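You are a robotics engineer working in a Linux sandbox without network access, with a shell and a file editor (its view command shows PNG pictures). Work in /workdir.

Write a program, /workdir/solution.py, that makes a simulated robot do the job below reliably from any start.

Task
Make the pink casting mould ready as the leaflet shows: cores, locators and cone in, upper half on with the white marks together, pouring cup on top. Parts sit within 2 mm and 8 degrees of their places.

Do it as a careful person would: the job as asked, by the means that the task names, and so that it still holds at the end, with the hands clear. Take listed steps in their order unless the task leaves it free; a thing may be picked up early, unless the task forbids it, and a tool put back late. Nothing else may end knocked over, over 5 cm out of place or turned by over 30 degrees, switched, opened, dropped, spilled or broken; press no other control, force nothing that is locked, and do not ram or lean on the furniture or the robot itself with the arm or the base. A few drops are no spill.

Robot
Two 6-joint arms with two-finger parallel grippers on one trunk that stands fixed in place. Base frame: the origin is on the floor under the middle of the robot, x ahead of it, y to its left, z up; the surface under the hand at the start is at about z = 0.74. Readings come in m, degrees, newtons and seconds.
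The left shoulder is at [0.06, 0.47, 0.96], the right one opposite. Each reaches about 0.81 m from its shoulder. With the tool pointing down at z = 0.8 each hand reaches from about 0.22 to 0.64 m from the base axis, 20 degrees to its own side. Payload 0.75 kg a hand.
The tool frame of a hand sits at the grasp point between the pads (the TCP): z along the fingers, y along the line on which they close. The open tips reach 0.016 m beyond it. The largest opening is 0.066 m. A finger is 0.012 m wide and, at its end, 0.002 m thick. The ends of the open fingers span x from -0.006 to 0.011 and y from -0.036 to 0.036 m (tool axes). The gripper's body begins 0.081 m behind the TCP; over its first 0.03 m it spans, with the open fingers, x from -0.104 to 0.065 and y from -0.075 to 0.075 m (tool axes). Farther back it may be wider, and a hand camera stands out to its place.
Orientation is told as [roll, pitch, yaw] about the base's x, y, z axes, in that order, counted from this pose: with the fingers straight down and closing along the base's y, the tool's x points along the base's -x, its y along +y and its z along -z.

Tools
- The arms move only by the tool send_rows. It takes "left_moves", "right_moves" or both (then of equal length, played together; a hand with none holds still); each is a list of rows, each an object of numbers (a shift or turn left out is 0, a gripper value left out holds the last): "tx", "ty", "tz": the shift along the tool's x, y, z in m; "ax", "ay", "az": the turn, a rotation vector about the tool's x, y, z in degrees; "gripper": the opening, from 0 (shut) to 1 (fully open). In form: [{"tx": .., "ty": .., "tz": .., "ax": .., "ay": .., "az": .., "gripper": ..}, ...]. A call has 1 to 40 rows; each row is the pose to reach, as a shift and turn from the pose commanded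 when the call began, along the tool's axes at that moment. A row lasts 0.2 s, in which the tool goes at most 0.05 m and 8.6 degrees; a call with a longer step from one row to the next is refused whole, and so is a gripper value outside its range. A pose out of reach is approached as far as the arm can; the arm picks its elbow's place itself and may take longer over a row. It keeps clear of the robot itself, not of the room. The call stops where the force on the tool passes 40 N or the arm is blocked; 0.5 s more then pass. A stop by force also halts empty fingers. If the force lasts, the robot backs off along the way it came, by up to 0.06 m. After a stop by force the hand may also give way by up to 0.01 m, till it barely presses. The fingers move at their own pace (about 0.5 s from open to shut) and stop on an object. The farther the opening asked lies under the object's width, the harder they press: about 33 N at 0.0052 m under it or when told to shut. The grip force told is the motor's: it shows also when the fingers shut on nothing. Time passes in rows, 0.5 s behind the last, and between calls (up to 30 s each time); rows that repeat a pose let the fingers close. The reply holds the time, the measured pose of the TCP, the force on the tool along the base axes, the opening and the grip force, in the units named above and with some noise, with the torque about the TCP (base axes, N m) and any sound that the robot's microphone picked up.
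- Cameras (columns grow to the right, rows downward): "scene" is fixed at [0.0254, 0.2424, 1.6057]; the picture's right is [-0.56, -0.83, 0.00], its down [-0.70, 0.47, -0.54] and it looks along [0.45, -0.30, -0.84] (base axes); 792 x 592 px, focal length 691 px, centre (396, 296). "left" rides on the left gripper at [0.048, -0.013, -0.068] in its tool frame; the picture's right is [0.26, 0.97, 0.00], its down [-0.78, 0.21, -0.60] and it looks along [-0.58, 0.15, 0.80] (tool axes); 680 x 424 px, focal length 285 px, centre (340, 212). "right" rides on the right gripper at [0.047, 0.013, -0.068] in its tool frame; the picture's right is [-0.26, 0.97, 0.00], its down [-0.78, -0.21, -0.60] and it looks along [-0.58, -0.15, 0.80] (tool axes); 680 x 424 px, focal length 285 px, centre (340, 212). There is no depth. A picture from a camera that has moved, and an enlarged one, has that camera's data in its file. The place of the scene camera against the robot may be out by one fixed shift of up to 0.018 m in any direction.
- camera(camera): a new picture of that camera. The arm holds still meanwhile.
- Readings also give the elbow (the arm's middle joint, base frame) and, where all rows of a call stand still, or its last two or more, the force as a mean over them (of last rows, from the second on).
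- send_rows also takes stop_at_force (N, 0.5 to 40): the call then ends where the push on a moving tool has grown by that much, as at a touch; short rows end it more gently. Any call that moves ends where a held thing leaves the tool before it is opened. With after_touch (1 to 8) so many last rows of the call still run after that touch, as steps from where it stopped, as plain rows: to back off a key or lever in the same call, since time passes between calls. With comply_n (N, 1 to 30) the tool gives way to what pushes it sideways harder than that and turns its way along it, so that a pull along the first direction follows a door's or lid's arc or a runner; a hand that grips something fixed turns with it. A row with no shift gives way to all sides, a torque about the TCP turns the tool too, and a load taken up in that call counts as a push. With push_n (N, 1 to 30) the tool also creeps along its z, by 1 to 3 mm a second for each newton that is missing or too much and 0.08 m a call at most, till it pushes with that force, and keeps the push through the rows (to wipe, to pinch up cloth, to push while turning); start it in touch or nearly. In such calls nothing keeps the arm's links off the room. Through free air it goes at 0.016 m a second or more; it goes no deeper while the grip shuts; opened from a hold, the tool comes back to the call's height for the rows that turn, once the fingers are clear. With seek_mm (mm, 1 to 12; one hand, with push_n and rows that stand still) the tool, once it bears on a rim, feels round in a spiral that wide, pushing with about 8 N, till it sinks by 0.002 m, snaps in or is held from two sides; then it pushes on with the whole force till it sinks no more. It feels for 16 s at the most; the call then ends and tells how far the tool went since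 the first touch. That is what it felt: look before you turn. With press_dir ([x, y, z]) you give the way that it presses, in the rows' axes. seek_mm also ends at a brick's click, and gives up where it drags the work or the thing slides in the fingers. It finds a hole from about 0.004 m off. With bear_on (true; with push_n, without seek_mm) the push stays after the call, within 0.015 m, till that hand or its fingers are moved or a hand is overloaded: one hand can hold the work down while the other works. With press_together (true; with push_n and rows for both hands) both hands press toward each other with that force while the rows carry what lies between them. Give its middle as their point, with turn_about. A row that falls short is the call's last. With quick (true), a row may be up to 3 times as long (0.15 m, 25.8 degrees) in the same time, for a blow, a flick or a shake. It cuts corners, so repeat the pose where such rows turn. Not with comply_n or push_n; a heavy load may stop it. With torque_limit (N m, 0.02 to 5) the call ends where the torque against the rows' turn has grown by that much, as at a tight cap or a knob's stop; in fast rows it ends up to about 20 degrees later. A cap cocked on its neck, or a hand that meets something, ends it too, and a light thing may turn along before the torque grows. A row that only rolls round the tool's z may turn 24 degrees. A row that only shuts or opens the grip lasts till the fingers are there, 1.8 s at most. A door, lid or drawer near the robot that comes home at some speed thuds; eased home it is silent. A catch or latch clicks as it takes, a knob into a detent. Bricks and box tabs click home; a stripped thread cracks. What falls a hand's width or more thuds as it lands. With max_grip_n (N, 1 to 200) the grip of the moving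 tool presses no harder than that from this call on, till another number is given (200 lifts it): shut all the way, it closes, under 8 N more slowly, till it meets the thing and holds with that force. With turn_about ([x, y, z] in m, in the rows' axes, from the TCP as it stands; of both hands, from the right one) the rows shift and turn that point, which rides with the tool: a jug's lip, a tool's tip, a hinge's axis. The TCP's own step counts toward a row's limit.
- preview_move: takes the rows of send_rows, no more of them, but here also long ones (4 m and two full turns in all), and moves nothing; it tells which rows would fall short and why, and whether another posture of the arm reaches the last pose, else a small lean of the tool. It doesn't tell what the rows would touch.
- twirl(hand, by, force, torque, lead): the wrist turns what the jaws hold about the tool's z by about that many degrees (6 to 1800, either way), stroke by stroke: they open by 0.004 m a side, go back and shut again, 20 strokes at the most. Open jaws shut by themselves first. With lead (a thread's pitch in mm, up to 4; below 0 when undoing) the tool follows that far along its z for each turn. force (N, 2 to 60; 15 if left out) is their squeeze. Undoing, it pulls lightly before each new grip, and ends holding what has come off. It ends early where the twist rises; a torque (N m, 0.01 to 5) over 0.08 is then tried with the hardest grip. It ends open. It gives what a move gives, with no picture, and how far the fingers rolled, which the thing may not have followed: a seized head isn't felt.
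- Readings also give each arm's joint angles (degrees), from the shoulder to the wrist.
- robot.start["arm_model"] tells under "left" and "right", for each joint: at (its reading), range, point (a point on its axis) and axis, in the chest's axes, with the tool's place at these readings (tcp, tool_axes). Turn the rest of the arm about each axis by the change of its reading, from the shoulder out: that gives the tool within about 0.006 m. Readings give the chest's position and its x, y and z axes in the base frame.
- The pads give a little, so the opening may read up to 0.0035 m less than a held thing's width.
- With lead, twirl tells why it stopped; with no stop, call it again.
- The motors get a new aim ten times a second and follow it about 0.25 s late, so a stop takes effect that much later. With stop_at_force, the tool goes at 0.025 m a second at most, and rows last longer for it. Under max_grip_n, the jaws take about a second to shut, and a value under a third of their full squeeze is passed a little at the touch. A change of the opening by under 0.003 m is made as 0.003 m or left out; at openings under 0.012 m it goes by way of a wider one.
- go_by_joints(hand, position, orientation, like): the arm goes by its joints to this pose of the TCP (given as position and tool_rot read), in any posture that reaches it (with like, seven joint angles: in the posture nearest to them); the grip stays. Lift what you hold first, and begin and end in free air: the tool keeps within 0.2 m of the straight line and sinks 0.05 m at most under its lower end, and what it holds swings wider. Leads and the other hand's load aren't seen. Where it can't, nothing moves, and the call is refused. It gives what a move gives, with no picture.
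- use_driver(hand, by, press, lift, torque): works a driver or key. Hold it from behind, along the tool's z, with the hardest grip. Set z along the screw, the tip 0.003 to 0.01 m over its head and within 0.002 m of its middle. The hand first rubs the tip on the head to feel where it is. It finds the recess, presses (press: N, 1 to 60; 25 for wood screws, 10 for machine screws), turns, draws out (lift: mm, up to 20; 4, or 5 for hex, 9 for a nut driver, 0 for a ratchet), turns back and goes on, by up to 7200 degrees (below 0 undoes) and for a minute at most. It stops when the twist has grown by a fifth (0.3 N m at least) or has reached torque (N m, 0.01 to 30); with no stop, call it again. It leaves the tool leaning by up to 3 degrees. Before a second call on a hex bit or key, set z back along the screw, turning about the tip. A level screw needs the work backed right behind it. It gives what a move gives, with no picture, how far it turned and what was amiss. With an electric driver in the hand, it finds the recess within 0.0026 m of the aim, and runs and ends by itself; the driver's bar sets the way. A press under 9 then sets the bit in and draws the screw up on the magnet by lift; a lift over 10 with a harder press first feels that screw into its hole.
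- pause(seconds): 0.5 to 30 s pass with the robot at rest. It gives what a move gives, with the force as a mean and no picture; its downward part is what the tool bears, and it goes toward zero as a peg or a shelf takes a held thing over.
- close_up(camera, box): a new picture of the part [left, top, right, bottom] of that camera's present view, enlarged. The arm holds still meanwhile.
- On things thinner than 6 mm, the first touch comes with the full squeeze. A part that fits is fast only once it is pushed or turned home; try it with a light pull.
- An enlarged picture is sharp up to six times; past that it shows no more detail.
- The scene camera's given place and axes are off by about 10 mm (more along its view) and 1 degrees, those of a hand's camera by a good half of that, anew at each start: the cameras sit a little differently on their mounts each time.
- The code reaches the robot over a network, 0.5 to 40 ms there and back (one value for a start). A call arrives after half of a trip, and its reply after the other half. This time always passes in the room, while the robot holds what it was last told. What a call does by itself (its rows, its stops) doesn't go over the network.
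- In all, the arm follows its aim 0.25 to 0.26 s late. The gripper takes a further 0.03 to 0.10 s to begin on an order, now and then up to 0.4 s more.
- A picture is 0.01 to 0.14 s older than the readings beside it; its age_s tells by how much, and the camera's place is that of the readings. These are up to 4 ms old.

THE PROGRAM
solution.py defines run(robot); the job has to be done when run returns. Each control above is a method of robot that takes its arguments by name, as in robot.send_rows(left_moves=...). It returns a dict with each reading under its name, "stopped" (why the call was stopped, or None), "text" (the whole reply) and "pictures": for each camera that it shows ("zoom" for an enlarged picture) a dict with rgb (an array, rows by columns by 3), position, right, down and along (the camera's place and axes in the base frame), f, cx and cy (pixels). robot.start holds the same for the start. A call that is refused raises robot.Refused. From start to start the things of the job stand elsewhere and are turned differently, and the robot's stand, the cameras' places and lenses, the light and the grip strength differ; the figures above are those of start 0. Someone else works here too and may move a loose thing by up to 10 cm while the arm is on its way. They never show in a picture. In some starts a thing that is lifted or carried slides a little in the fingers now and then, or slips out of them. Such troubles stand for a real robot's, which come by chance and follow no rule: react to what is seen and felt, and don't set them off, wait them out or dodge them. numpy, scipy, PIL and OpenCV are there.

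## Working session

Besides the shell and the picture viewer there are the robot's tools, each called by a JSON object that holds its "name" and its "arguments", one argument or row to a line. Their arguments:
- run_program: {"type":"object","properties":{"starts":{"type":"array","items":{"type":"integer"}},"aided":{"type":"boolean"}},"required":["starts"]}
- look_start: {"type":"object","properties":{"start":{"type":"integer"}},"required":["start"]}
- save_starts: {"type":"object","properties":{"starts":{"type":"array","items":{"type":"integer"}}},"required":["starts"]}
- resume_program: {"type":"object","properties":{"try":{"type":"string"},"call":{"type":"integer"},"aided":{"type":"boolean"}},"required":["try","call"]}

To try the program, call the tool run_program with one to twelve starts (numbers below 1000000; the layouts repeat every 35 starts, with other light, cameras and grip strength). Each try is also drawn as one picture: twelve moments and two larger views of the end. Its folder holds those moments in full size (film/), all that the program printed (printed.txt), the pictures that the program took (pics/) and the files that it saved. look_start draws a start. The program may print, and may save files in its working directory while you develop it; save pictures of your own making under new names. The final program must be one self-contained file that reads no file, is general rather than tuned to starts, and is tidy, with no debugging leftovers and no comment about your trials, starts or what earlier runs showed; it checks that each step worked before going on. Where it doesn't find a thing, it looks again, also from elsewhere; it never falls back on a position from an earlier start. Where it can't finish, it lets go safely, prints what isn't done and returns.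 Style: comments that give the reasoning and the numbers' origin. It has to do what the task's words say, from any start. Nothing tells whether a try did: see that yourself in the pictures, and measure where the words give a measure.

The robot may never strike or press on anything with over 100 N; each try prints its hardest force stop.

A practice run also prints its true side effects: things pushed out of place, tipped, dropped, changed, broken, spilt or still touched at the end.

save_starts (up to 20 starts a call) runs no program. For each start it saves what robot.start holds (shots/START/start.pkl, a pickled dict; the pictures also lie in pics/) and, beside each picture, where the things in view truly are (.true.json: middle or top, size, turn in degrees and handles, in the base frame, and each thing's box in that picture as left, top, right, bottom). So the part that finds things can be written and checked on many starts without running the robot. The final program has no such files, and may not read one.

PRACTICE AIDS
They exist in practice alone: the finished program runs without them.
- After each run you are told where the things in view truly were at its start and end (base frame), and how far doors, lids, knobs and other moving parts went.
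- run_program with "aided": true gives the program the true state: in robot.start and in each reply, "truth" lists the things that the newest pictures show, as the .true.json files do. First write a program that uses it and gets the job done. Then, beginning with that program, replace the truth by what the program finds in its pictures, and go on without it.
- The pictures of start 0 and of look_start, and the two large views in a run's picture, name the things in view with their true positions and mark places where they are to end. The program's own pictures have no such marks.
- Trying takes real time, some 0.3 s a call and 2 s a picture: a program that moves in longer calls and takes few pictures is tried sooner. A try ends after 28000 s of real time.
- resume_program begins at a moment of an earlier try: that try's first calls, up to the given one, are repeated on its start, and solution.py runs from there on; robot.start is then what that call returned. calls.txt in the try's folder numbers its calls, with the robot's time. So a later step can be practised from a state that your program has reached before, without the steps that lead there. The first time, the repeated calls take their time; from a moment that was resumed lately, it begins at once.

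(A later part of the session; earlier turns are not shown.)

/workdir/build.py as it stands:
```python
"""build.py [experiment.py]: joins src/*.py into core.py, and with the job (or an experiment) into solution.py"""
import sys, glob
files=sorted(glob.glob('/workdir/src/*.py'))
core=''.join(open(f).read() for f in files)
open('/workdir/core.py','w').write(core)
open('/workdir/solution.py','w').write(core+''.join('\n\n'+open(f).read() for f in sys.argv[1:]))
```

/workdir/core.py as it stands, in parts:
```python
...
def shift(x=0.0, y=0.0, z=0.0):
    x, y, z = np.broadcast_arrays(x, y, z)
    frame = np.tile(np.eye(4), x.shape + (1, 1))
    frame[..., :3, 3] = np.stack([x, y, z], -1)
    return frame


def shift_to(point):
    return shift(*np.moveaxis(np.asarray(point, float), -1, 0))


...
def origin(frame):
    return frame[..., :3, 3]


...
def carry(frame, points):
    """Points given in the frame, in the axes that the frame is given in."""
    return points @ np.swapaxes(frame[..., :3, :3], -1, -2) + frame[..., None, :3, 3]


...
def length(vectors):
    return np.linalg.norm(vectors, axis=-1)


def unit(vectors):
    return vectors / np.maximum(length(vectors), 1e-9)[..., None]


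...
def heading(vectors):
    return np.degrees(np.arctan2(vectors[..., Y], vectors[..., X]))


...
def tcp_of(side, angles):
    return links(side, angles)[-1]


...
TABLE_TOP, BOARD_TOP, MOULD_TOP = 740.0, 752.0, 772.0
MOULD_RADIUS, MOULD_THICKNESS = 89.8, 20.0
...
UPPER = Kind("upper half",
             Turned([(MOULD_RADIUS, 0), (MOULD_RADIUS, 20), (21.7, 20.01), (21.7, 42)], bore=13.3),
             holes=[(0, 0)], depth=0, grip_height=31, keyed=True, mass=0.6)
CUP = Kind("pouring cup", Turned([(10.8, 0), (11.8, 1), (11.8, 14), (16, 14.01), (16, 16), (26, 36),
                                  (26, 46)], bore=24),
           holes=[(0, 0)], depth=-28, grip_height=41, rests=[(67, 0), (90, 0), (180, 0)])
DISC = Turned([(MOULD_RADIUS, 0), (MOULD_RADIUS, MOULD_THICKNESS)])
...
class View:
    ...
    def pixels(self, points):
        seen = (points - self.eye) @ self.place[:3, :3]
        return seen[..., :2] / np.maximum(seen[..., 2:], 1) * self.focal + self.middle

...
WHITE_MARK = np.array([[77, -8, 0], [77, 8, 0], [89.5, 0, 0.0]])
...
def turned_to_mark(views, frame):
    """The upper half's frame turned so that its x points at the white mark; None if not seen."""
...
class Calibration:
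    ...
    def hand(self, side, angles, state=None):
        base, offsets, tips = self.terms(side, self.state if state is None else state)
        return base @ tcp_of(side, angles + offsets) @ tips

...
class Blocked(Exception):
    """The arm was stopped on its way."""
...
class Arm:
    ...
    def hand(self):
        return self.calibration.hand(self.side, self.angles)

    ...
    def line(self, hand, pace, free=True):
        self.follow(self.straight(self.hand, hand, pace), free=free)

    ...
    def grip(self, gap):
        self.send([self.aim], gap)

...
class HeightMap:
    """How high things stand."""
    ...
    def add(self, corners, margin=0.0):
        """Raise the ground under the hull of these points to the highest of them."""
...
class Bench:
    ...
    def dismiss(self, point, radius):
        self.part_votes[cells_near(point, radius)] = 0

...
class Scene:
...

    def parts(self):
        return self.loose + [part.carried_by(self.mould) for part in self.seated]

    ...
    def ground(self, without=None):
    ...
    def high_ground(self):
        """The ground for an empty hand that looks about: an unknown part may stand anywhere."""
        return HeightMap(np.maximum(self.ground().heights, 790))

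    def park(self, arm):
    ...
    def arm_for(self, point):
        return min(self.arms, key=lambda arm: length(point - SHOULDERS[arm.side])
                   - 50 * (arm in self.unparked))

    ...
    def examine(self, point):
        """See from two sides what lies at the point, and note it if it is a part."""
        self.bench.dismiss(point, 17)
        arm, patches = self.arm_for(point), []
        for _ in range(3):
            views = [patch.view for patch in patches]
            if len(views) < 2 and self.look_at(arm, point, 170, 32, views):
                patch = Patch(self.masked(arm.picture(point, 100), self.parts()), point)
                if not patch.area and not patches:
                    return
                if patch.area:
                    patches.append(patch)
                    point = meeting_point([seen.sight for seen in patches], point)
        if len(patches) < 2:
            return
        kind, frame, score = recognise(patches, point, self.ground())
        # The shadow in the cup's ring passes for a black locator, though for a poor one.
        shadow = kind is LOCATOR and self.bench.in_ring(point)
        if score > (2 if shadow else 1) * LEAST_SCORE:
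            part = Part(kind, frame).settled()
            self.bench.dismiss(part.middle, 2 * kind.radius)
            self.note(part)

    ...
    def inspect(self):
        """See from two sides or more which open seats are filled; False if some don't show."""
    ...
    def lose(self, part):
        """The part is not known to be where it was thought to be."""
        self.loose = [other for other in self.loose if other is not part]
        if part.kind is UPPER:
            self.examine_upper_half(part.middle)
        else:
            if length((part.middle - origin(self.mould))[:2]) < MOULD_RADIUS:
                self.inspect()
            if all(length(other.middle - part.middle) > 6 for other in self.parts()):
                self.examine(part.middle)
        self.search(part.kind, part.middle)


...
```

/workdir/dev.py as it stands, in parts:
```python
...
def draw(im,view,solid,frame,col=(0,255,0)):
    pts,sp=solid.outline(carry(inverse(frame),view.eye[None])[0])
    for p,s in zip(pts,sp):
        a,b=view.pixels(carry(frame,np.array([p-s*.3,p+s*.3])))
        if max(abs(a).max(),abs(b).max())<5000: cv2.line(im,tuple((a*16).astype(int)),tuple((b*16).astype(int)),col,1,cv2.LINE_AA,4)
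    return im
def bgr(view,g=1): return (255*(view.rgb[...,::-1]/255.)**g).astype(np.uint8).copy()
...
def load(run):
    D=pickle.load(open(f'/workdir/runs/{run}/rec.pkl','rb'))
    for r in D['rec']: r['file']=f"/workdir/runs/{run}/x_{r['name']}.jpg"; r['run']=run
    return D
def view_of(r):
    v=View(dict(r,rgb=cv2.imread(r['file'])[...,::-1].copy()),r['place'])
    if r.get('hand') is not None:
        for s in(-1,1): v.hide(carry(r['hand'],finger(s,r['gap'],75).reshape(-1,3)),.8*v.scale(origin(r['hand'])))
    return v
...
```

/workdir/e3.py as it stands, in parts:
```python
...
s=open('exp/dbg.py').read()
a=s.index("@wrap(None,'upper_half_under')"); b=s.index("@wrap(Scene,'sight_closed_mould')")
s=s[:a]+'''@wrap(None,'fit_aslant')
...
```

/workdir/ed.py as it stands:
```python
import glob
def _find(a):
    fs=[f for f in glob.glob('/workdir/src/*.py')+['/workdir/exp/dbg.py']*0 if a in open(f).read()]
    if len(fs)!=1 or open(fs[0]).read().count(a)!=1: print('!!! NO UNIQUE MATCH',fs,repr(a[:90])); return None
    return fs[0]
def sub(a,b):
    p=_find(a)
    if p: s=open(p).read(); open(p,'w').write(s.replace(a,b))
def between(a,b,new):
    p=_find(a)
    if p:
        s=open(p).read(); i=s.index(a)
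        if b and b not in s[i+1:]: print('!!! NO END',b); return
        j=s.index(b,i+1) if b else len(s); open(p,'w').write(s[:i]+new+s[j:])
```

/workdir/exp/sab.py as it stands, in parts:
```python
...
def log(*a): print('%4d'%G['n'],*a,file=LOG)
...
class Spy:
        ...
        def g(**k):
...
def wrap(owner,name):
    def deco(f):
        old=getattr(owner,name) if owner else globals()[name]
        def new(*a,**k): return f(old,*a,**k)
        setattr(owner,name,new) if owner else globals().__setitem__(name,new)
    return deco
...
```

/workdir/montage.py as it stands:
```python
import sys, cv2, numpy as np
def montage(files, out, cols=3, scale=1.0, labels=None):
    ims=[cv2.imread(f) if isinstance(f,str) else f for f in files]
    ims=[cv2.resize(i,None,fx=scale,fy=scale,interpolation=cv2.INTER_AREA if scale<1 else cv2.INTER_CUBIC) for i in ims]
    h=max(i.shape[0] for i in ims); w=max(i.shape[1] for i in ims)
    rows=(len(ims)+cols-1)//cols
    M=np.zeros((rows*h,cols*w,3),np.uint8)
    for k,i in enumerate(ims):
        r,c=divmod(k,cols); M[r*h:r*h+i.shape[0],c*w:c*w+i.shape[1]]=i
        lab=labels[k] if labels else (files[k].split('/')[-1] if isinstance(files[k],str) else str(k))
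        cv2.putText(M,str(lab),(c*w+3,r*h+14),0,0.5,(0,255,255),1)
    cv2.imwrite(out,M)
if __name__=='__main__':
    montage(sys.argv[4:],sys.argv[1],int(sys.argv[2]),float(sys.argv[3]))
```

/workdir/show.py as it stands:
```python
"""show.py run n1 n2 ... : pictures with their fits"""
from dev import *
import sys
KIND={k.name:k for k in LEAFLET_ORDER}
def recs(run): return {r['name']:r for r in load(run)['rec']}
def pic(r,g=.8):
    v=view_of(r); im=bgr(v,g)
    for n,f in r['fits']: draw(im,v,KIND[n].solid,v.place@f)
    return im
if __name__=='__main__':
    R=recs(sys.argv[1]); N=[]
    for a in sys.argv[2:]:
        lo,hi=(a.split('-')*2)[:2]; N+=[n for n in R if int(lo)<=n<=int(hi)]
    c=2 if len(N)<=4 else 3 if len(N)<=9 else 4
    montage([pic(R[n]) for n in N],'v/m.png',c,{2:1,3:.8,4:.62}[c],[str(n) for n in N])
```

View /workdir/v/m.png

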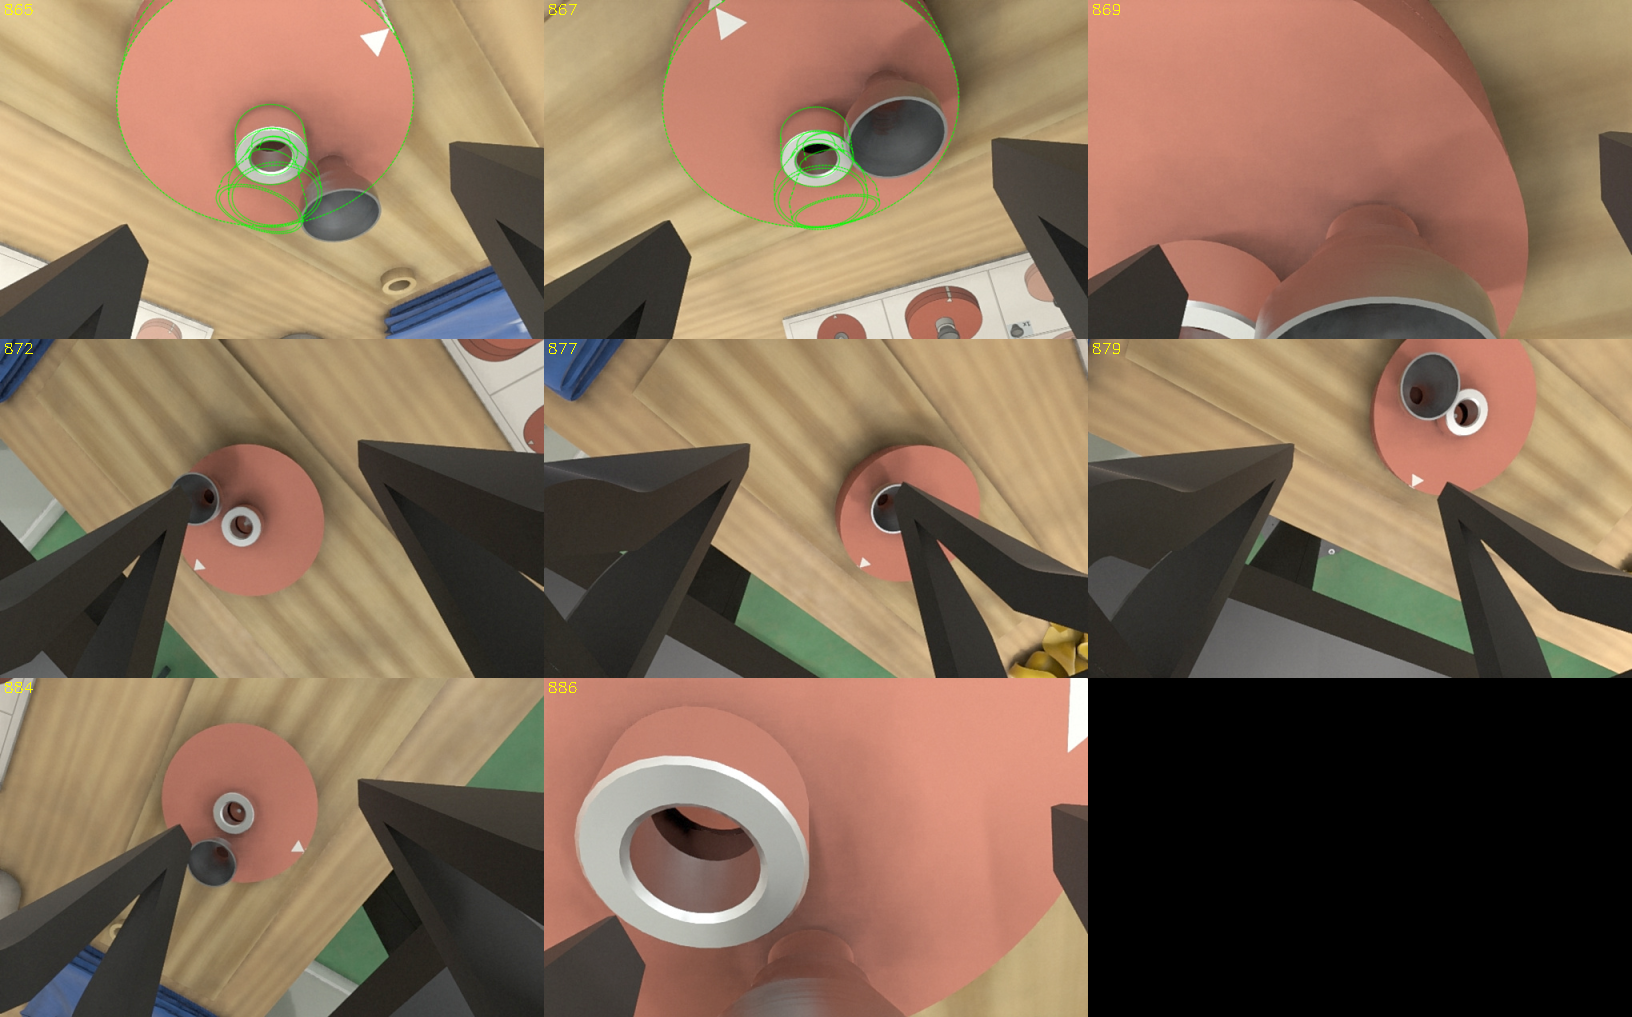

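```bash
cd /workdir && cat > e5.py <<'EOF'
from ed import *
sub('''        return HeightMap(np.maximum(self.ground().heights, 790))
''','''        ground = HeightMap(np.maximum(self.ground().heights, 790))
        if self.closed:
            ground.add(carry(self.mould @ shift(z=CUP.height + 10), DISC.corners), CUP.radius)
        return ground
''')
sub('''        self.bench.dismiss(point, 17)
        arm, patches = self.arm_for(point), []
''','''        self.bench.dismiss(point, 17)
        if self.over_mould(point):
            # An insert shows about 10 mm over the lower half, the cup 30 mm over the upper one.
            point = np.maximum(point, [*point[:2], MOULD_TOP + (50 if self.closed else 10)])
        arm, patches = self.arm_for(point), []
''')
sub('''            if length((part.middle - origin(self.mould))[:2]) < MOULD_RADIUS:
''','''            if self.over_mould(part.middle):
''')
sub('''    def parts(self):
        return self.loose''','''    def over_mould(self, point):
        return length((point - origin(self.mould))[:2]) < MOULD_RADIUS

    def parts(self):
        return self.loose''')
EOF
python e5.py; cat exp/dbg.py > exp/sab.py; cat >> exp/sab.py <<'EOF'
SAB=[0]
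@wrap(Scene,'prepare')
def _(old,s):
    old(s); s.inspect()
@wrap(Job,'enter')
def _(old,s,g):
    if s.held.kind is CUP and SAB[0]==1:
        SAB[0]=2; a=s.arm; log('SABOTAGE drop on disc')
        a.line(shift(z=20)@a.hand,5); a.line(shift(-10,52,0)@a.hand,8); a.line(shift(z=-42)@a.hand,8); a.grip(66); a.line(shift(z=50)@a.hand,8)
        raise Blocked('sabotage')
    r=old(s,g)
    if r and s.held.kind is CUP and SAB[0]==0:
        SAB[0]=1; a=s.arm; log('SABOTAGE wedge')
        a.line(shift(z=3)@a.hand,2); d=np.cross(a.hand[:3,1],[0,0,1.]); a.line(shift_to(8*unit(d))@a.hand,2,free=False); a.line(shift(z=-2)@a.hand,2,free=False)
    return r
EOF
python build.py exp/sab.py; awk 'length>100' core.py; grep -v TEXT runs/026_start59/log.txt | awk '$1>=591 && $1<=612' | cut -c1-120 | grep -v seated
```

```text
 596   swing from [0.7 0.3 4. ] calls 5 to [0.5 0.6 4.9]
 598 restate right [ 0.  -0.5 -0.5  0.2  0.   0.1]
 599   push [ 0.4  0.1 -4.1  0.   0.1 -0.1] dt 3
 600   held 0.86 0.88 0.86 [ 0.4  0.1 -0.5  0.4  0.2  0.1] gap 12.6 TRUE [ 0.6  0.  -0.8] t4
 600   down True [0.9 0.7 0.8] [ 0.9  1.   1.4  0.6  0.6 -0.3] [-0.5, -0.9, 4.5] TRUE [ 0.6  0.  -0.8] t4
 604   learn right [ 0.4 -0.  -0.1  0.1  0.1  0. ] True
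 604 inspect
 606   learn right [ 1.9  0.4  3.   0.1 -0.1  0.1] True
 609   learn right [-0.7 -0.1 -0.5  0.2  0.3 -0. ] True
 609 inspected True 12
 609 PICK upper half [ 517. -304.  773.] lean 0 right tilt 20 camup roll 0 width 43.4 
 612   confirm upper half 0.74 True [-0.5  0.9 -1.9  0.   0.   0. ] TRUE [3.1 0.1 1.8] t0
```

{"name": "resume_program", "arguments": {
  "try": "026_start59",
  "call": 609,
  "aided": true
}}

```text
start 59: the program ran to its end; ended at 1329 s after 218 calls; force stops 0; side effects: none; picture: runs/028_start59/film.png
truly, at the start (base frame, m): lower mould half middle [0.46, -0.073, 0.762], turned -90.0 degrees; drop core middle [0.382, 0.062, 0.763], turned -80.0 degrees; drop core middle [0.454, 0.1, 0.763], turned -112.0 degrees; drop core middle [0.357, 0.123, 0.763], turned -180.0 degrees; drop core middle [0.342, 0.064, 0.763], turned 56.0 degrees; round core middle [0.346, -0.178, 0.763], turned 58.0 degrees; round core middle [0.597, 0.2, 0.747], turned 91.0 degrees; round core middle [0.464, 0.193, 0.763], turned -33.0 degrees; round core middle [0.484, 0.062, 0.763], turned -90.0 degrees; domed locator middle [0.415, 0.165, 0.762], turned 106.0 degrees; domed locator middle [0.443, 0.044, 0.762], turned 15.0 degrees; domed locator middle [0.332, -0.038, 0.75], turned -69.0 degrees; spreader cone middle [0.593, 0.029, 0.757], turned -71.0 degrees; upper mould half middle [0.521, -0.297, 0.773], turned -10.0 degrees; pouring cup middle [0.572, 0.135, 0.775], turned 133.0 degrees; mould board middle [0.46, -0.073, 0.753], turned -90.0 degrees
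truly, at the end (base frame, m): lower mould half middle [0.46, -0.072, 0.762], turned -90.0 degrees; spreader cone middle [0.46, -0.073, 0.778], turned 71.0 degrees; upper mould half middle [0.459, -0.073, 0.793], turned -90.0 degrees; pouring cup middle [0.459, -0.073, 0.823], turned 124.0 degrees; folded work t-shirt middle [0.472, 0.441, 0.769], turned -89.0 degrees; folded work t-shirt middle [0.478, 0.433, 0.749], turned -91.0 degrees; polishing cloth middle [0.508, -0.547, 0.756], its own corners [[0.424, -0.513, 0.741], [0.404, -0.595, 0.742], [0.574, -0.545, 0.741], [0.545, -0.422, 0.741]], 32% lying open
176 restate right [ 0.   0.  -5.9 -0.1  3.  -0.4]
177 NO GRIP gap 65.9
216 END 691s cpu 17s pics 64 u1 p1 p1
```

```bash
cd /workdir && grep -v TEXT runs/028_start59/log.txt | awk '$1>=135' | cut -c1-170
```

```text
 135   closed 0.96 [-0.6 -0.2  0. ]
 137   held 0.71 0.71 0.71 [ 0.1 -0.   0.   0.   0.1 -0. ] gap 50.6 TRUE [ 0.3 -0.1  0.1] t0
 138   closed 0.96 [-0.1 -0.1  0. ]
 143   swing from [0.7 0.4 4.3] calls 5 to [-0.4  1.3  6.8]
 145   held 0.71 0.71 0.71 [-0.4 -0.1  0.3  0.2 -1.3 -0.1] gap 50.6 TRUE [-0.2 -0.3 -0.3] t1
 145   down True [-0.2  1.2  0.2] [ 0.2  0.2  0.2 -1.1 -0.3 -0.2] [0.5, -0.8, 1.7] TRUE [-0.2 -0.3 -0.3] t1
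 145 SABOTAGE wedge
 151 LOSE pouring cup [460. -77. 823.] lean 0
 151 inspect
 155   closed 0.88 [0.6 0.3 0.3]
 157   closed 0.75 [-0.5 -1.2 -1.3]
 157   seated pouring cup False 0.18 0.70 0.5 8.5 TRUE [ 1.7 -1.8  4. ] t11
 157   cup aslant [ 0.3 -1.5 32.2] lean 12.0 score 0.70 TRUE [462.8 -82.9 772.3] t11
 157 inspected True 13
 157 PICK pouring cup [461. -81. 827.] lean 12 right tilt 7 camup roll -0 width 52.0 
 160   confirm pouring cup 0.91 True [-0.4  0.9  0.6 -0.7  0.9 -2.6] TRUE [ 0.7  0.1 -0.3] t11
 162   settle [-0.1  0.3  0.8] -> [-0.1  0.3  0.8  0.2  0.2  0. ] 0
 164   gap 51.2
 165   held 0.67 0.68 0.68 [ 0.1  0.1  0.4 -0.1 -0.5  0. ] gap 51.2 TRUE [-0.3 -0.2  0.5] t11
 165 INSERT pouring cup [ 0.  0. 28.] tilt 4 camdown
 166   carried [-0.4 -0.1 -1.1  0.2  0.1 -0.1] tq 8.2
 167   closed 0.92 [-0.9  0.7  0. ]
 169   held 0.72 0.72 0.72 [ 0.1  0.  -0.  -0.   0.2  0. ] gap 51.2 TRUE [ 0.1 -0.3  0.4] t1
 170   closed 0.90 [-0.2  0.3 -0.2]
 170 SABOTAGE drop on disc
 176 restate right [ 0.   0.  -5.9 -0.1  3.  -0.4]
 177 NO GRIP gap 65.9
 177 LOSE pouring cup [440. -39. 762.] lean 0
 177 inspect
 179   closed 0.90 [ 0.6 -0.6  0.4]
 182   closed 0.83 [ 0.1 -1.1 -0.2]
 182   seated pouring cup False 0.02 0.06 0.1 4.7 TRUE [-15.8  45.9  -8. ] t0
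 182   cup aslant [-9.4  0.2 33. ] lean 25.1 score 0.13 TRUE [443.3 -31.2 761.2] t0
 182 inspected True 13
 182 examine [440.1 -39.1 762. ]
 187   recognise pouring cup [445. -33. 815.] lean 0 0.58 TRUE [-1.1  0.4 -0.3] t0
 187 PICK pouring cup [445. -33. 815.] lean 0 right tilt 5 camup roll -0 width 52.0 
 190   confirm pouring cup 0.81 True [0.4 1.  0.2 0.  0.  0. ] TRUE [-1.5 -0.6 -0.6] t0
 192   settle [ 0.2 -0.4 -0.9] -> [ 0.2 -0.4 -0.9  0.2 -0.2  0.4] 0
 194   gap 50.1
 195   held 0.68 0.68 0.68 [-0.4 -0.1  0.3  0.3 -1.2  0. ] gap 50.1 TRUE [-1.2 -0.  -0.1] t0
 195 INSERT pouring cup [ 0.  0. 28.] tilt 6 camup
 196   carried [-0.7 -0.4 -2.3 -0.2  0.3 -0.1] tq 7.9
 197   closed 0.94 [-0.2  1.7  0.2]
 199   held 0.64 0.65 0.65 [ 0.3 -0.1 -0.1  0.2  1.4  0. ] gap 50.1 TRUE [-0.6 -0.1 -0.4] t1
 200   closed 0.88 [-0.2  0.  -0. ]
 205   swing from [0.7 0.3 5.2] calls 4 to [-0.2 -0.5 10.9]
 207   held 0.66 0.66 0.66 [ 0.3 -0.   0.2  0.2  0.2  0. ] gap 49.9 TRUE [ 0.3  0.1 -0.1] t1
 207   down True [-1.  -0.9  0.3] [-0.7 -0.9  0.1  0.2 -0.3  0.6] [2.3, 0.9, 5.1] TRUE [ 0.3  0.1 -0.1] t1
 210 LOSE pouring cup [459. -77. 823.] lean 0
 210 inspect
 212   closed 0.91 [-0.1 -1.8 -0.1]
 215   closed 0.85 [0.4 1.7 0.8]
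 215   seated pouring cup True 0.66 0.68 0.7 0.9 TRUE [-0.8 -0.8 -0. ] t0
 215 inspected True 14
 216 END 691s cpu 17s pics 64 u1 p1 p1
```

```bash
cd /workdir && awk '$1>=170 && $1<=178' runs/028_start59/log.txt | cut -c1-300; sed -n '170,180p' runs/028_start59/calls.txt | cut -c1-200; cat > exp/mv.py <<'EOF'
from dev import *
import sys
M=load(sys.argv[1])['moves']
for m in M:
    if int(sys.argv[2])<=m['n']<=int(sys.argv[3]): print(m['n'],m['side'],'before',m['before'].round(1),'goal',m['goal'].round(1),'got-goal',(m['got']-m['goal']).round(1),'aim-goal',(m['aim']-m['goal']).round(1),m['force'],origin(tcp_of(m['side'],m['got'])).round())
EOF
./py exp/mv.py 028_start59 170 180; ./py exp/mv.py 026_start63 82 90;  ./py exp/mv.py 020_start42 595 602
```

```text
 170   closed 0.90 [-0.2  0.3 -0.2]
 170 SABOTAGE drop on disc
 176 restate right [ 0.   0.  -5.9 -0.1  3.  -0.4]
 177 NO GRIP gap 65.9
 177 LOSE pouring cup [440. -39. 762.] lean 0
 177 inspect
170 336.2 s send_rows
171 336.3 s close_up
172 337.9 s send_rows
173 339.2 s send_rows
174 340.1 s send_rows
175 340.8 s send_rows
176 342.5 s send_rows
177 347.1 s send_rows
178 348.2 s send_rows
179 352.7 s send_rows
180 353.8 s send_rows
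171 right before [ 45.1  48.7 -41.9  -0.3  83.2 121.4] goal [ 45.1  48.1 -44.6  -0.3  86.5 121.2] got-goal [-0.  -0.1  0.3 -0.  -0.2 -0.2] aim-goal [ 0.  -3.  -0.6 -0.2  0.2 -0.2] [1.6, 2.3, -3.4] [458. -73. 897.]
172 right before [ 45.1  48.  -44.2  -0.3  86.3 121. ] goal [ 49.2  65.7 -78.6  -0.3 103.2 124.1] got-goal [ 0.  -2.2  5.4 -0.2 -2.3  0. ] aim-goal [ 0.1 -0.5 -0.7 -0.3  0.3  0.3] [-2.1, -4.0, -0.5] [444. -27. 892.]
173 right before [ 49.3  63.5 -73.2  -0.5 100.9 124.1] goal [ 49.3  60.8 -59.8  -0.4  90.2 124.9] got-goal [ 0.   0.2 -0.7  0.   0.8  0. ] aim-goal [-0.  -0.5  0.1 -0.  -0.2  0.3] [-6.9, -8.9, 3.5] [443. -27. 851.]
175 right before [ 49.3  61.3 -60.7  -0.3  90.7 124.9] goal [ 49.3  65.5 -78.6  -0.4 104.4 124. ] got-goal [-0.1 -0.8  0.6 -0.3 -0.3 -0.2] aim-goal [-0.  -3.  -0.3 -0.3  0.2 -0.2] [1.2, 0.4, -0.9] [444. -28. 904.]
176 right before [ 49.3  64.7 -78.   -0.7 104.2 123.8] goal [ 49.3  62.2 -78.6  -0.8 107.2 123.6] got-goal [-0.  -3.   5.6 -0.  -2.6  0.3] aim-goal [-0.  -3.  -0.3 -0.1  0.4 -0.1] [3.1, 3.0, 0.4] [439. -35. 934.]
178 right before [ 49.2  59.1 -72.9  -0.8 104.6 123.8] goal [ 55.1  29.7 -27.6  -4.3  80.4  56.8] got-goal [-0.2 -0.1  0.2  0.2 -0.1 -0.2] aim-goal [ 0.1 -2.6  0.1 -0.1 -0.3 -0.2] [4.0, 6.2, 1.7] [374. -48. 982.]
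84 left before [-52.9  30.2  -2.1   1.   53.7 -11.3] goal [-43.8  51.3 -40.7  -9.8  86.9 120.4] got-goal [-0.1 -0.2  0.2  0.  -0.  -0.2] aim-goal [ 0.1 -0.5 -0.7 -0.2  0.2  0.2] [-5.7, 5.1, -0.4] [427.  71. 852.]
86 left before [-43.8  51.1 -40.5  -9.7  86.8 120.2] goal [-38.1  53.4 -44.7 -10.5  87.2 111. ] got-goal [ 0.3  1.6 -2.7 -0.2  1.2  0.1] aim-goal [ 0.1 -0.4 -0.8 -0.2  0.2 -0.4] [-5.8, 4.6, -0.6] [477.  99. 849.]
90 left before [-37.8  54.9 -45.5 -10.6  87.7 110.8] goal [-46.5  33.9  -8.   -0.5  56.   -3.9] got-goal [ 0.1  0.1 -0.1 -0.1 -0.1  0.1] aim-goal [-0.1 -2.5  0.   0.2 -0.3 -0.4] [2.6, -3.0, -0.4] [414.  96. 846.]
595 left before [ -23.4   35.     6.4  -36.5   27.  -120.8] goal [ -23.4   31.4    5.9  -32.2   30.3 -125.8] got-goal [ 0.2  0.9  0.  -1.7 -0.   2. ] aim-goal [-0.2 -2.9 -1.1  0.3  0.1 -0.4] [-0.7, -0.5, -3.6] [525. 209. 824.]
598 left before [ -23.2   32.3    5.9  -33.9   30.3 -123.7] goal [ -50.6   55.1  -50.2  -12.5   58.1 -154.6] got-goal [ 0.1 -0.5  3.4 -1.2 -1.9  1.2] aim-goal [-0.  -0.4  0.1 -0.2 -0.4  0.1] [-0.8, 0.4, 0.4] [452. -68. 870.]
600 left before [ -50.5   55.1  -48.5  -12.8   57.1 -154.3] goal [ -50.6   55.1  -50.2  -12.5   58.1 -154.6] got-goal [ 0.   0.   0.2 -0.2 -0.   0.1] aim-goal [-0.1 -1.8 -0.9  0.1  0.1 -0.2] [-3.7, 4.3, -2.6] [457. -71. 882.]
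602 left before [ -50.5   55.1  -50.   -12.7   58.1 -154.5] goal [ -50.6   55.8  -48.3  -13.    55.1 -153.8] got-goal [-0.   0.6 -0.6  0.5  0.6 -0.5] aim-goal [-0.1 -0.4 -0.  -0.  -0.4  0. ] [0.4, 0.2, -0.5] [458. -71. 863.]
```

```bash
cd /workdir && python build.py exp/dbg.py; grep -v TEXT runs/026_start62/log.txt | awk '$1>=470 && $1<=575' | grep -v "seated" | cut -c1-170
```

```text
 472   confirm upper half 0.80 True [-0.4 -0.2 -0.4  0.   0.   0. ] TRUE [-0.6 -0.4  0.4] t0
 475   settle [-1.   0.5  1. ] -> [-0.1 -0.4 -1.  -0.1  0.  -0.2] 1
 477   lift tq 10.2 [-0.9 -0.6 63.  -0.1 -0.1 -0.3] 1
 477   gap 43.3
 478   held 0.73 0.74 0.74 [-0.2 -0.4 -0.1 -0.3  0.4 -0.2] gap 43.3 TRUE [-1.4 -0.6  0.6] t0
 478 INSERT upper half [0. 0. 0.] tilt 25 camup
 480   carried [-2.2  3.9  2.4  0.4 -0.4  0.5] tq 10.5
 482   held 0.73 0.74 0.73 [-1.2  0.3  4.2  0.2 -0.2  0.1] gap 42.9 TRUE [ 1.  -0.1 -0.3] t1
 488   swing from [2.1 1.5 4.3] calls 5 to [ 0.7  1.8 13.8]
 490 restate right [-0.1 -0.8 -1.  -0.1 -0.1 -0.1]
 491   push [ 0.3  0.3  0.2  0.  -0.   0. ] dt 3
 492   held 0.73 0.73 0.73 [ 0.   0.1  0.1  0.1 -0.1  0. ] gap 42.9 TRUE [0.3 0.1 0.1] t0
 492   down False [ 1.   2.2 14. ] [ 1.1  2.1 13.9  0.5  0.2  0.1] [-2.0, -3.8, -0.2] TRUE [0.3 0.1 0.1] t0
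 494   held 0.74 0.74 0.74 [ 0.1  0.  -0.   0.  -0.   0. ] gap 42.9 TRUE [-0.4 -0.3 -0.5] t1
 499   swing from [1.9 2.6 5. ] calls 5 to [ 1.6  0.7 13.8]
 501 restate right [-0.1 -0.9 -0.8 -0.2 -0.2 -0. ]
 502   push [ 1.1  1.4  0.3  0.  -0.2  0.1] dt 3
 503   held 0.74 0.74 0.73 [-0.2  0.1 -0.1  0.1 -0.4  0.1] gap 42.9 TRUE [-0.2  0.1 -0.1] t0
 503   down False [ 2.8  2.2 14.1] [ 2.5  1.9 14.1  0.1  0.2 -0.5] [-2.9, -3.9, -2.6] TRUE [-0.2  0.1 -0.1] t0
 505   held 0.74 0.74 0.74 [-0.1  0.   0.   0.  -0.1  0. ] gap 42.9 TRUE [ 0.1 -0.2  0.1] t0
 507   swing from [1.4 1.3 6.4] calls 2 to [ 1.5  2.3 13.7]
 508   held 0.74 0.74 0.74 [-0.1  0.  -0.  -0.  -0.3 -0. ] gap 42.9 TRUE [ 0.1 -0.1  0.3] t0
 508   down False [ 1.5  2.3 13.7] [ 1.3  2.2 13.7  0.1  0.2 -0.2] [-1.2, -1.7, 2.3] TRUE [ 0.1 -0.1  0.3] t0
 511 LOSE upper half [405. -21. 793.] lean 0
 517   upper [407.3 -18.9 786.2] lean 0.3 score 0.81 TRUE [ 0.5 -0.3 -0.2] t0
 517 PICK upper half [407. -19. 807.] lean 0 right tilt 30 camup roll -0 width 43.4 
 520   confirm upper half 0.80 True [-0.1  0.  -0.2  0.   0.   0. ] TRUE [ 0.5 -0.4 -0. ] t0
 523   settle [-0.8  0.7  1.3] -> [ 0.  -0.1 -0.3 -0.1 -0.   0.2] 1
 525   lift tq 10.4 [ 1.9  2.1 29.9  0.2 -0.2 -0.2] 1
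 525   gap 43.3
 525 ASIDE upper half
 526   carried [ 0.9  0.2  2.7  0.5 -0.3 -0.2] tq 8.1
 526 SET DOWN upper half [ 430. -210.  773.] lean 0 tilt 30
 531   at [ 0.7 -0.2  0.  -0.   0.  -0. ]
 531 LOSE upper half [ 431. -210.  773.] lean 0
 536   upper [ 431.1 -210.   752.3] lean 0.3 score 0.81 TRUE [-1.2 -0.2 -0.3] t0
 536 inspect
 538   learn right [-0.9  2.1  0.5 -0.1 -0.1  0.7] True
 541   learn right [-0.9  1.2 -0.5 -0.   0.4  0.1] True
 541 inspected True 12
 541 PICK upper half [ 431. -210.  773.] lean 0 right tilt 25 camup roll 0 width 43.4 
 544   confirm upper half 0.79 True [ 0.5 -0.5 -0.4  0.   0.   0. ] TRUE [-1.8  0.3  0.4] t0
 547   settle [-1.5  0.   1. ] -> [-1.  -0.2 -1.3  0.   0.4 -0.1] 1
 549   lift tq 8.4 [ 0.7 -0.4 60.3 -0.1  0.  -0.1] 1
 549   gap 43.3
 550   held 0.74 0.74 0.74 [-0.6  0.   0.3  0.5 -0.2  0.2] gap 43.3 TRUE [-1.5  1.   0.5] t0
 550 INSERT upper half [0. 0. 0.] tilt 25 camup
 551   carried [ 0.8  1.9  1.6  0.3 -0.2 -0.1] tq 10.5
 553   held 0.72 0.72 0.72 [-0.   0.1 -0.  -0.   0.1 -0. ] gap 43.3 TRUE [-0.6  0.7  0.3] t0
 558   swing from [1.7 0.3 5.2] calls 5 to [-0.   0.1 10.8]
 560 restate right [-0.  -1.  -0.4 -0.4 -0.3  0.1]
 561   push [ 0.4  0.9  0.1 -0.  -0.4 -0. ] dt 3
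 563 STOPPED send_rows stopped in row 4 (right hand): it sank and bears again, or is held from two sides; the commanded pose is now the measured one
 563 restate right [-0.  -1.  -0.4 -0.4 -0.3  0.1]
 564   seek [ -0.9   0.  -10.3  -0.2  -0.4   0.8] dt 7
 565   held 0.74 0.74 0.73 [ 0.  -0.1 -0.1  0.3 -0.2  0.1] gap 43.3 TRUE [-0.7  1.   0.2] t1
 565   down True [-0.1  0.9  0.7] [-0.3  1.   0.8  0.2 -0.2  0.5] [0.4, -1.0, -3.3] TRUE [-0.7  1.   0.2] t1
 568 LOSE upper half [406. -21. 793.] lean 0
 573   upper [406.9 -20.6 772. ] lean 0.3 score 0.70 TRUE [-1.9  1.4  0. ] t0
 573 PICK pouring cup [516. 234. 775.] lean 0 left tilt 10 camup roll 0 width 52.0 
```

```bash
cd /workdir && cat > exp/tr.py <<'EOF'
from dev import *
import sys
for r in load(sys.argv[1])['rec']:
    if int(sys.argv[2])<=r['name']<=int(sys.argv[3]):
        print(r['name'],'mould est',origin(r['mould']).round(1),'%.1f'%heading(r['mould'][:3,0]),[(t['name'][:8],[round(1000*c) for c in t['centre']],t.get('turn',t.get('yaw')),t.get('tilt')) for t in r['truth'] if any(k in t['name'] for k in sys.argv[4:])])
EOF
./py exp/tr.py 026_start62 460 573 half locator | cut -c1-330
```

```text
460 mould est [405.6 -21.3 772. ] -179.7 [('lower mo', [408, -21, 762], -89.0, 0), ('domed lo', [481, -47, 776], -76.0, 1), ('domed lo', [434, 51, 776], -115.0, 0), ('domed lo', [337, -49, 776], -168.0, 0), ('upper mo', [445, -251, 773], 106.0, 0)]
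464 mould est [405.6 -21.3 772. ] -179.7 [('lower mo', [408, -21, 762], -89.0, 0), ('domed lo', [481, -46, 776], -76.0, 0), ('domed lo', [434, 51, 776], -115.0, 0), ('domed lo', [337, -49, 776], -168.0, 0), ('upper mo', [445, -251, 773], 106.0, 0)]
466 mould est [405.5 -21.2 772. ] -179.6 [('lower mo', [408, -21, 762], -89.0, 0), ('domed lo', [481, -46, 776], -76.0, 0), ('domed lo', [434, 51, 776], -115.0, 0), ('domed lo', [337, -49, 776], -168.0, 0), ('upper mo', [445, -251, 773], 106.0, 0)]
469 mould est [405.5 -21.2 772. ] -179.6 [('lower mo', [408, -21, 762], -89.0, 0), ('domed lo', [481, -46, 776], -76.0, 0), ('domed lo', [434, 51, 776], -115.0, 0), ('domed lo', [337, -49, 776], -168.0, 0), ('upper mo', [445, -251, 773], 106.0, 0)]
472 mould est [405.4 -21.3 772. ] -179.6 [('lower mo', [408, -21, 762], -89.0, 0), ('domed lo', [481, -46, 776], -76.0, 0), ('domed lo', [434, 51, 776], -115.0, 0), ('domed lo', [337, -49, 776], -168.0, 0), ('upper mo', [445, -251, 773], 106.0, 0)]
478 mould est [405.4 -21.3 772. ] -179.6 [('lower mo', [408, -21, 762], -89.0, 0), ('domed lo', [481, -46, 776], -76.0, 0), ('domed lo', [434, 51, 776], -115.0, 0), ('domed lo', [337, -49, 776], -168.0, 0), ('upper mo', [444, -252, 836], 106.0, 0)]
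482 mould est [405.4 -21.3 772. ] -179.6 [('lower mo', [408, -21, 762], -89.0, 0), ('domed lo', [481, -46, 776], -76.0, 0), ('domed lo', [434, 51, 776], -115.0, 0), ('domed lo', [337, -49, 776], -168.0, 0), ('upper mo', [412, -22, 807], -94.0, 1)]
492 mould est [405.4 -21.3 772. ] -179.6 [('lower mo', [409, -21, 762], -89.0, 0), ('domed lo', [481, -46, 776], -76.0, 3), ('domed lo', [434, 51, 776], -115.0, 0), ('domed lo', [337, -48, 776], -168.0, 1), ('upper mo', [411, -21, 807], -94.0, 0)]
494 mould est [405.4 -21.3 772. ] -179.6 [('lower mo', [409, -21, 762], -89.0, 0), ('domed lo', [481, -46, 776], -76.0, 0), ('domed lo', [434, 51, 776], -115.0, 0), ('domed lo', [337, -48, 776], -168.0, 0), ('upper mo', [411, -21, 810], -94.0, 1)]
503 mould est [405.4 -21.3 772. ] -179.6 [('lower mo', [409, -21, 762], -89.0, 0), ('domed lo', [481, -46, 776], -76.0, 0), ('domed lo', [434, 52, 776], -115.0, 0), ('domed lo', [337, -48, 776], -168.0, 2), ('upper mo', [412, -21, 807], -94.0, 0)]
505 mould est [405.4 -21.3 772. ] -179.6 [('lower mo', [409, -21, 762], -89.0, 0), ('domed lo', [481, -46, 776], -76.0, 0), ('domed lo', [434, 52, 776], -115.0, 0), ('domed lo', [337, -48, 776], -168.0, 0), ('upper mo', [411, -22, 812], -94.0, 0)]
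508 mould est [405.4 -21.3 772. ] -179.6 [('lower mo', [409, -21, 762], -89.0, 0), ('domed lo', [481, -46, 776], -76.0, 0), ('domed lo', [434, 52, 776], -115.0, 1), ('domed lo', [337, -48, 776], -168.0, 0), ('upper mo', [411, -21, 807], -94.0, 0)]
514 mould est [405.4 -21.3 772. ] -179.6 [('lower mo', [409, -21, 762], -89.0, 0), ('domed lo', [481, -46, 776], -76.0, 0), ('domed lo', [434, 52, 776], -115.0, 0), ('domed lo', [337, -48, 776], -168.0, 0), ('upper mo', [412, -21, 807], -94.0, 0)]
517 mould est [405.4 -21.3 772. ] -179.6 [('lower mo', [409, -21, 762], -89.0, 0), ('domed lo', [481, -46, 776], -76.0, 0), ('domed lo', [434, 52, 776], -115.0, 0), ('domed lo', [337, -48, 776], -168.0, 0), ('upper mo', [412, -21, 807], -94.0, 0)]
520 mould est [405.4 -21.3 772. ] -179.6 [('lower mo', [409, -21, 762], -89.0, 0), ('domed lo', [481, -46, 776], -76.0, 0), ('domed lo', [434, 52, 776], -115.0, 0), ('domed lo', [337, -48, 776], -168.0, 0), ('upper mo', [412, -21, 807], -94.0, 0)]
533 mould est [405.4 -21.3 772. ] -179.6 [('lower mo', [409, -21, 762], -89.0, 0), ('domed lo', [481, -46, 776], -76.0, 0), ('domed lo', [434, 52, 776], -115.0, 0), ('domed lo', [337, -48, 776], -168.0, 0), ('upper mo', [434, -212, 773], -125.0, 0)]
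536 mould est [405.4 -21.3 772. ] -179.6 [('lower mo', [409, -21, 762], -89.0, 0), ('domed lo', [481, -46, 776], -76.0, 0), ('domed lo', [434, 52, 776], -115.0, 0), ('domed lo', [337, -48, 776], -168.0, 0), ('upper mo', [434, -212, 773], -125.0, 0)]
538 mould est [405.4 -21.3 772. ] -179.6 [('lower mo', [409, -21, 762], -89.0, 0), ('domed lo', [481, -46, 776], -76.0, 0), ('domed lo', [434, 52, 776], -115.0, 0), ('domed lo', [337, -48, 776], -168.0, 0), ('upper mo', [434, -212, 773], -125.0, 0)]
541 mould est [405.5 -21.3 772. ] -179.6 [('lower mo', [409, -21, 762], -89.0, 0), ('domed lo', [481, -46, 776], -76.0, 0), ('domed lo', [434, 52, 776], -115.0, 0), ('domed lo', [337, -48, 776], -168.0, 0), ('upper mo', [434, -212, 773], -125.0, 0)]
544 mould est [405.9 -21.2 772. ] -179.5 [('lower mo', [409, -21, 762], -89.0, 0), ('domed lo', [481, -46, 776], -76.0, 0), ('domed lo', [434, 52, 776], -115.0, 0), ('domed lo', [337, -48, 776], -168.0, 0), ('upper mo', [434, -212, 773], -125.0, 0)]
550 mould est [405.9 -21.2 772. ] -179.5 [('lower mo', [409, -21, 762], -89.0, 0), ('domed lo', [481, -46, 776], -76.0, 0), ('domed lo', [434, 52, 776], -115.0, 0), ('domed lo', [337, -48, 776], -168.0, 0), ('upper mo', [435, -212, 833], -125.0, 0)]
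553 mould est [405.9 -21.2 772. ] -179.5 [('lower mo', [409, -21, 762], -89.0, 0), ('domed lo', [481, -46, 776], -76.0, 0), ('domed lo', [434, 52, 776], -115.0, 0), ('domed lo', [337, -48, 776], -168.0, 0), ('upper mo', [411, -22, 811], -90.0, 0)]
565 mould est [405.9 -21.2 772. ] -179.5 [('lower mo', [409, -21, 762], -89.0, 0), ('domed lo', [482, -47, 776], -76.0, 0), ('domed lo', [435, 52, 776], -115.0, 0), ('domed lo', [337, -48, 776], -168.0, 0), ('upper mo', [409, -21, 794], -90.0, 1)]
570 mould est [405.9 -21.2 772. ] -179.5 [('lower mo', [409, -21, 762], -89.0, 0), ('domed lo', [482, -47, 776], -76.0, 0), ('domed lo', [435, 52, 776], -115.0, 0), ('domed lo', [337, -48, 776], -168.0, 0), ('upper mo', [409, -21, 793], -90.0, 0)]
573 mould est [405.9 -21.2 772. ] -179.5 [('lower mo', [409, -21, 762], -89.0, 0), ('domed lo', [482, -47, 776], -76.0, 0), ('domed lo', [435, 52, 776], -115.0, 0), ('domed lo', [337, -48, 776], -168.0, 0), ('upper mo', [409, -21, 793], -90.0, 0)]
```

```bash
cd /workdir && cat > exp/mk.py <<'EOF'
from dev import *
from show import recs
import sys
R=recs(sys.argv[1]); ims=[]
for n in map(int,sys.argv[2:]):
    r=R[n]; v=view_of(r); f=v.place@r['fits'][-1][1]; g=turned_to_mark([v],f)
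    im=bgr(v); draw(im,v,UPPER.solid,f)
    cv2.polylines(im,[v.pixels(carry(f@shift(z=20),WHITE_MARK)).round().astype(np.int32)],True,(255,0,0),1)
    ims.append(im); print(n,'heading %.1f'%heading(f[:3,0]),None if g is None else '%.1f'%heading(g[:3,0]))
montage(ims,'v/m.png',2,.9,sys.argv[2:])
EOF
./py exp/mk.py 026_start62 472 478 482 553
```

```text
472 heading 16.3 16.2
478 heading 16.1 None
482 heading -179.8 None
553 heading -179.5 None
```

View /workdir/v/m.png

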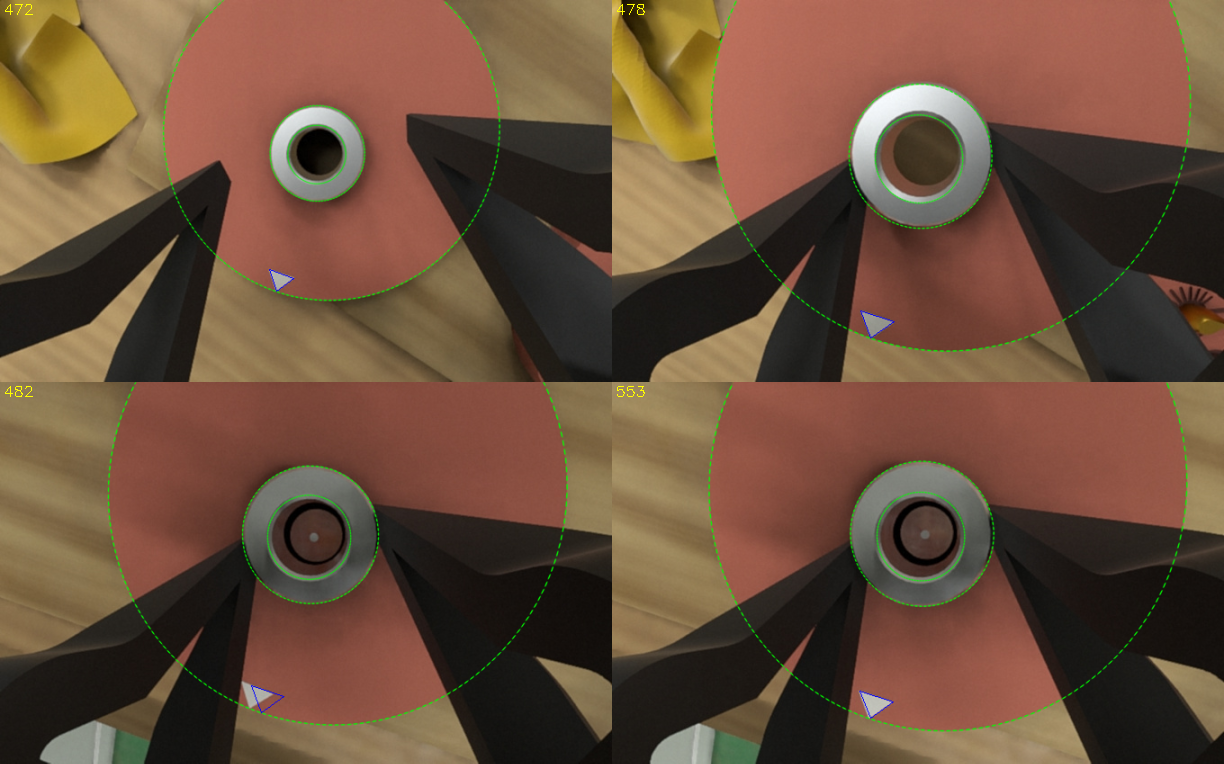

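```bash
cd /workdir && grep -n -A12 "^def flat_grid\|^def from_above\|^def sample" src/c_vision.py | cut -c1-130; grep -n "WHITE_MARK" src/*.py | cut -c1-150
```

```text
11:def sample(image, pixels, outside=0):
12-    pixels = np.asarray(pixels, np.float32)
13-    table = pixels.reshape(len(pixels), -1, 2)
14-    values = cv2.remap(image, table, None, cv2.INTER_LINEAR, borderValue=[outside] * 4)
15-    return values.reshape(pixels.shape[:-1] + image.shape[2:])
16-
17-
18-def correlation(a, b):
19-    return ((a - a.mean()) * (b - b.mean())).mean() / (a.std() * b.std() + 1e-9) if len(a) else 0.0
20-
21-
22-class View:
23-    """A picture and where it was taken from; the camera's axes are right, down and along."""
--
215:def flat_grid(half, pitch):
216-    steps = np.arange(-half, half + pitch / 2, pitch)
217-    return np.stack([*np.meshgrid(steps, steps), np.zeros((len(steps),) * 2)], -1)
218-
219-
220-ENGRAVING_EDGES = engraving_edges()
221-DISC_PICTURE = (MOULD_RADIUS + 0.5 - length(flat_grid(100, 1))).clip(0, 1).astype(np.float32)
222-ENGRAVING_PICTURE = (engraved_depth(flat_grid(100, 1)) + 0.5).clip(0, 1).astype(np.float32)
223-
224-
225-def pinkness(rgb):
226-    """Above zero on the mould: more red over green than wood or brass has."""
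227-    shades = np.log(rgb.astype(np.float32) + 6)
--
232:def from_above(view, frame, half, pitch):
233-    """The frame's x-y plane as seen from above, and where the picture shows it."""
234-    pixels = view.pixels(carry(frame, flat_grid(half, pitch)))
235-    return sample(blurred(view.rgb, 0.7), pixels), sample(view.free, pixels) > 0
236-
237-
238-def match_engraving(view, frame, span, turns):
239-    """The best place and turn of the engraving near the frame, to a millimetre or two."""
240-    image, shown = from_above(view, frame, 100 + span, 1)
241-    pink = (pinkness(image) > 0) & (image[..., 0] > 25) & shown
242-    red = image[..., 0].astype(np.float32) * pink
243-    bright = cv2.dilate(cv2.blur(red, (3, 3)), np.ones((31, 31), np.uint8))
244-    dark = ((bright - red) / (bright + 1) / 0.4).clip(0, 1) * pink
src/c_vision.py:169:WHITE_MARK = np.array([[77, -8, 0], [77, 8, 0], [89.5, 0, 0.0]])
src/c_vision.py:308:    spots = [out * level(bearing) for out, bearing in LOCATOR_HOLES] + [WHITE_MARK.mean(0)]
src/e_space.py:98:        mark = np.vstack([WHITE_MARK + [0, 0, MOULD_THICKNESS], WHITE_MARK + [12, 0, 0]])
```

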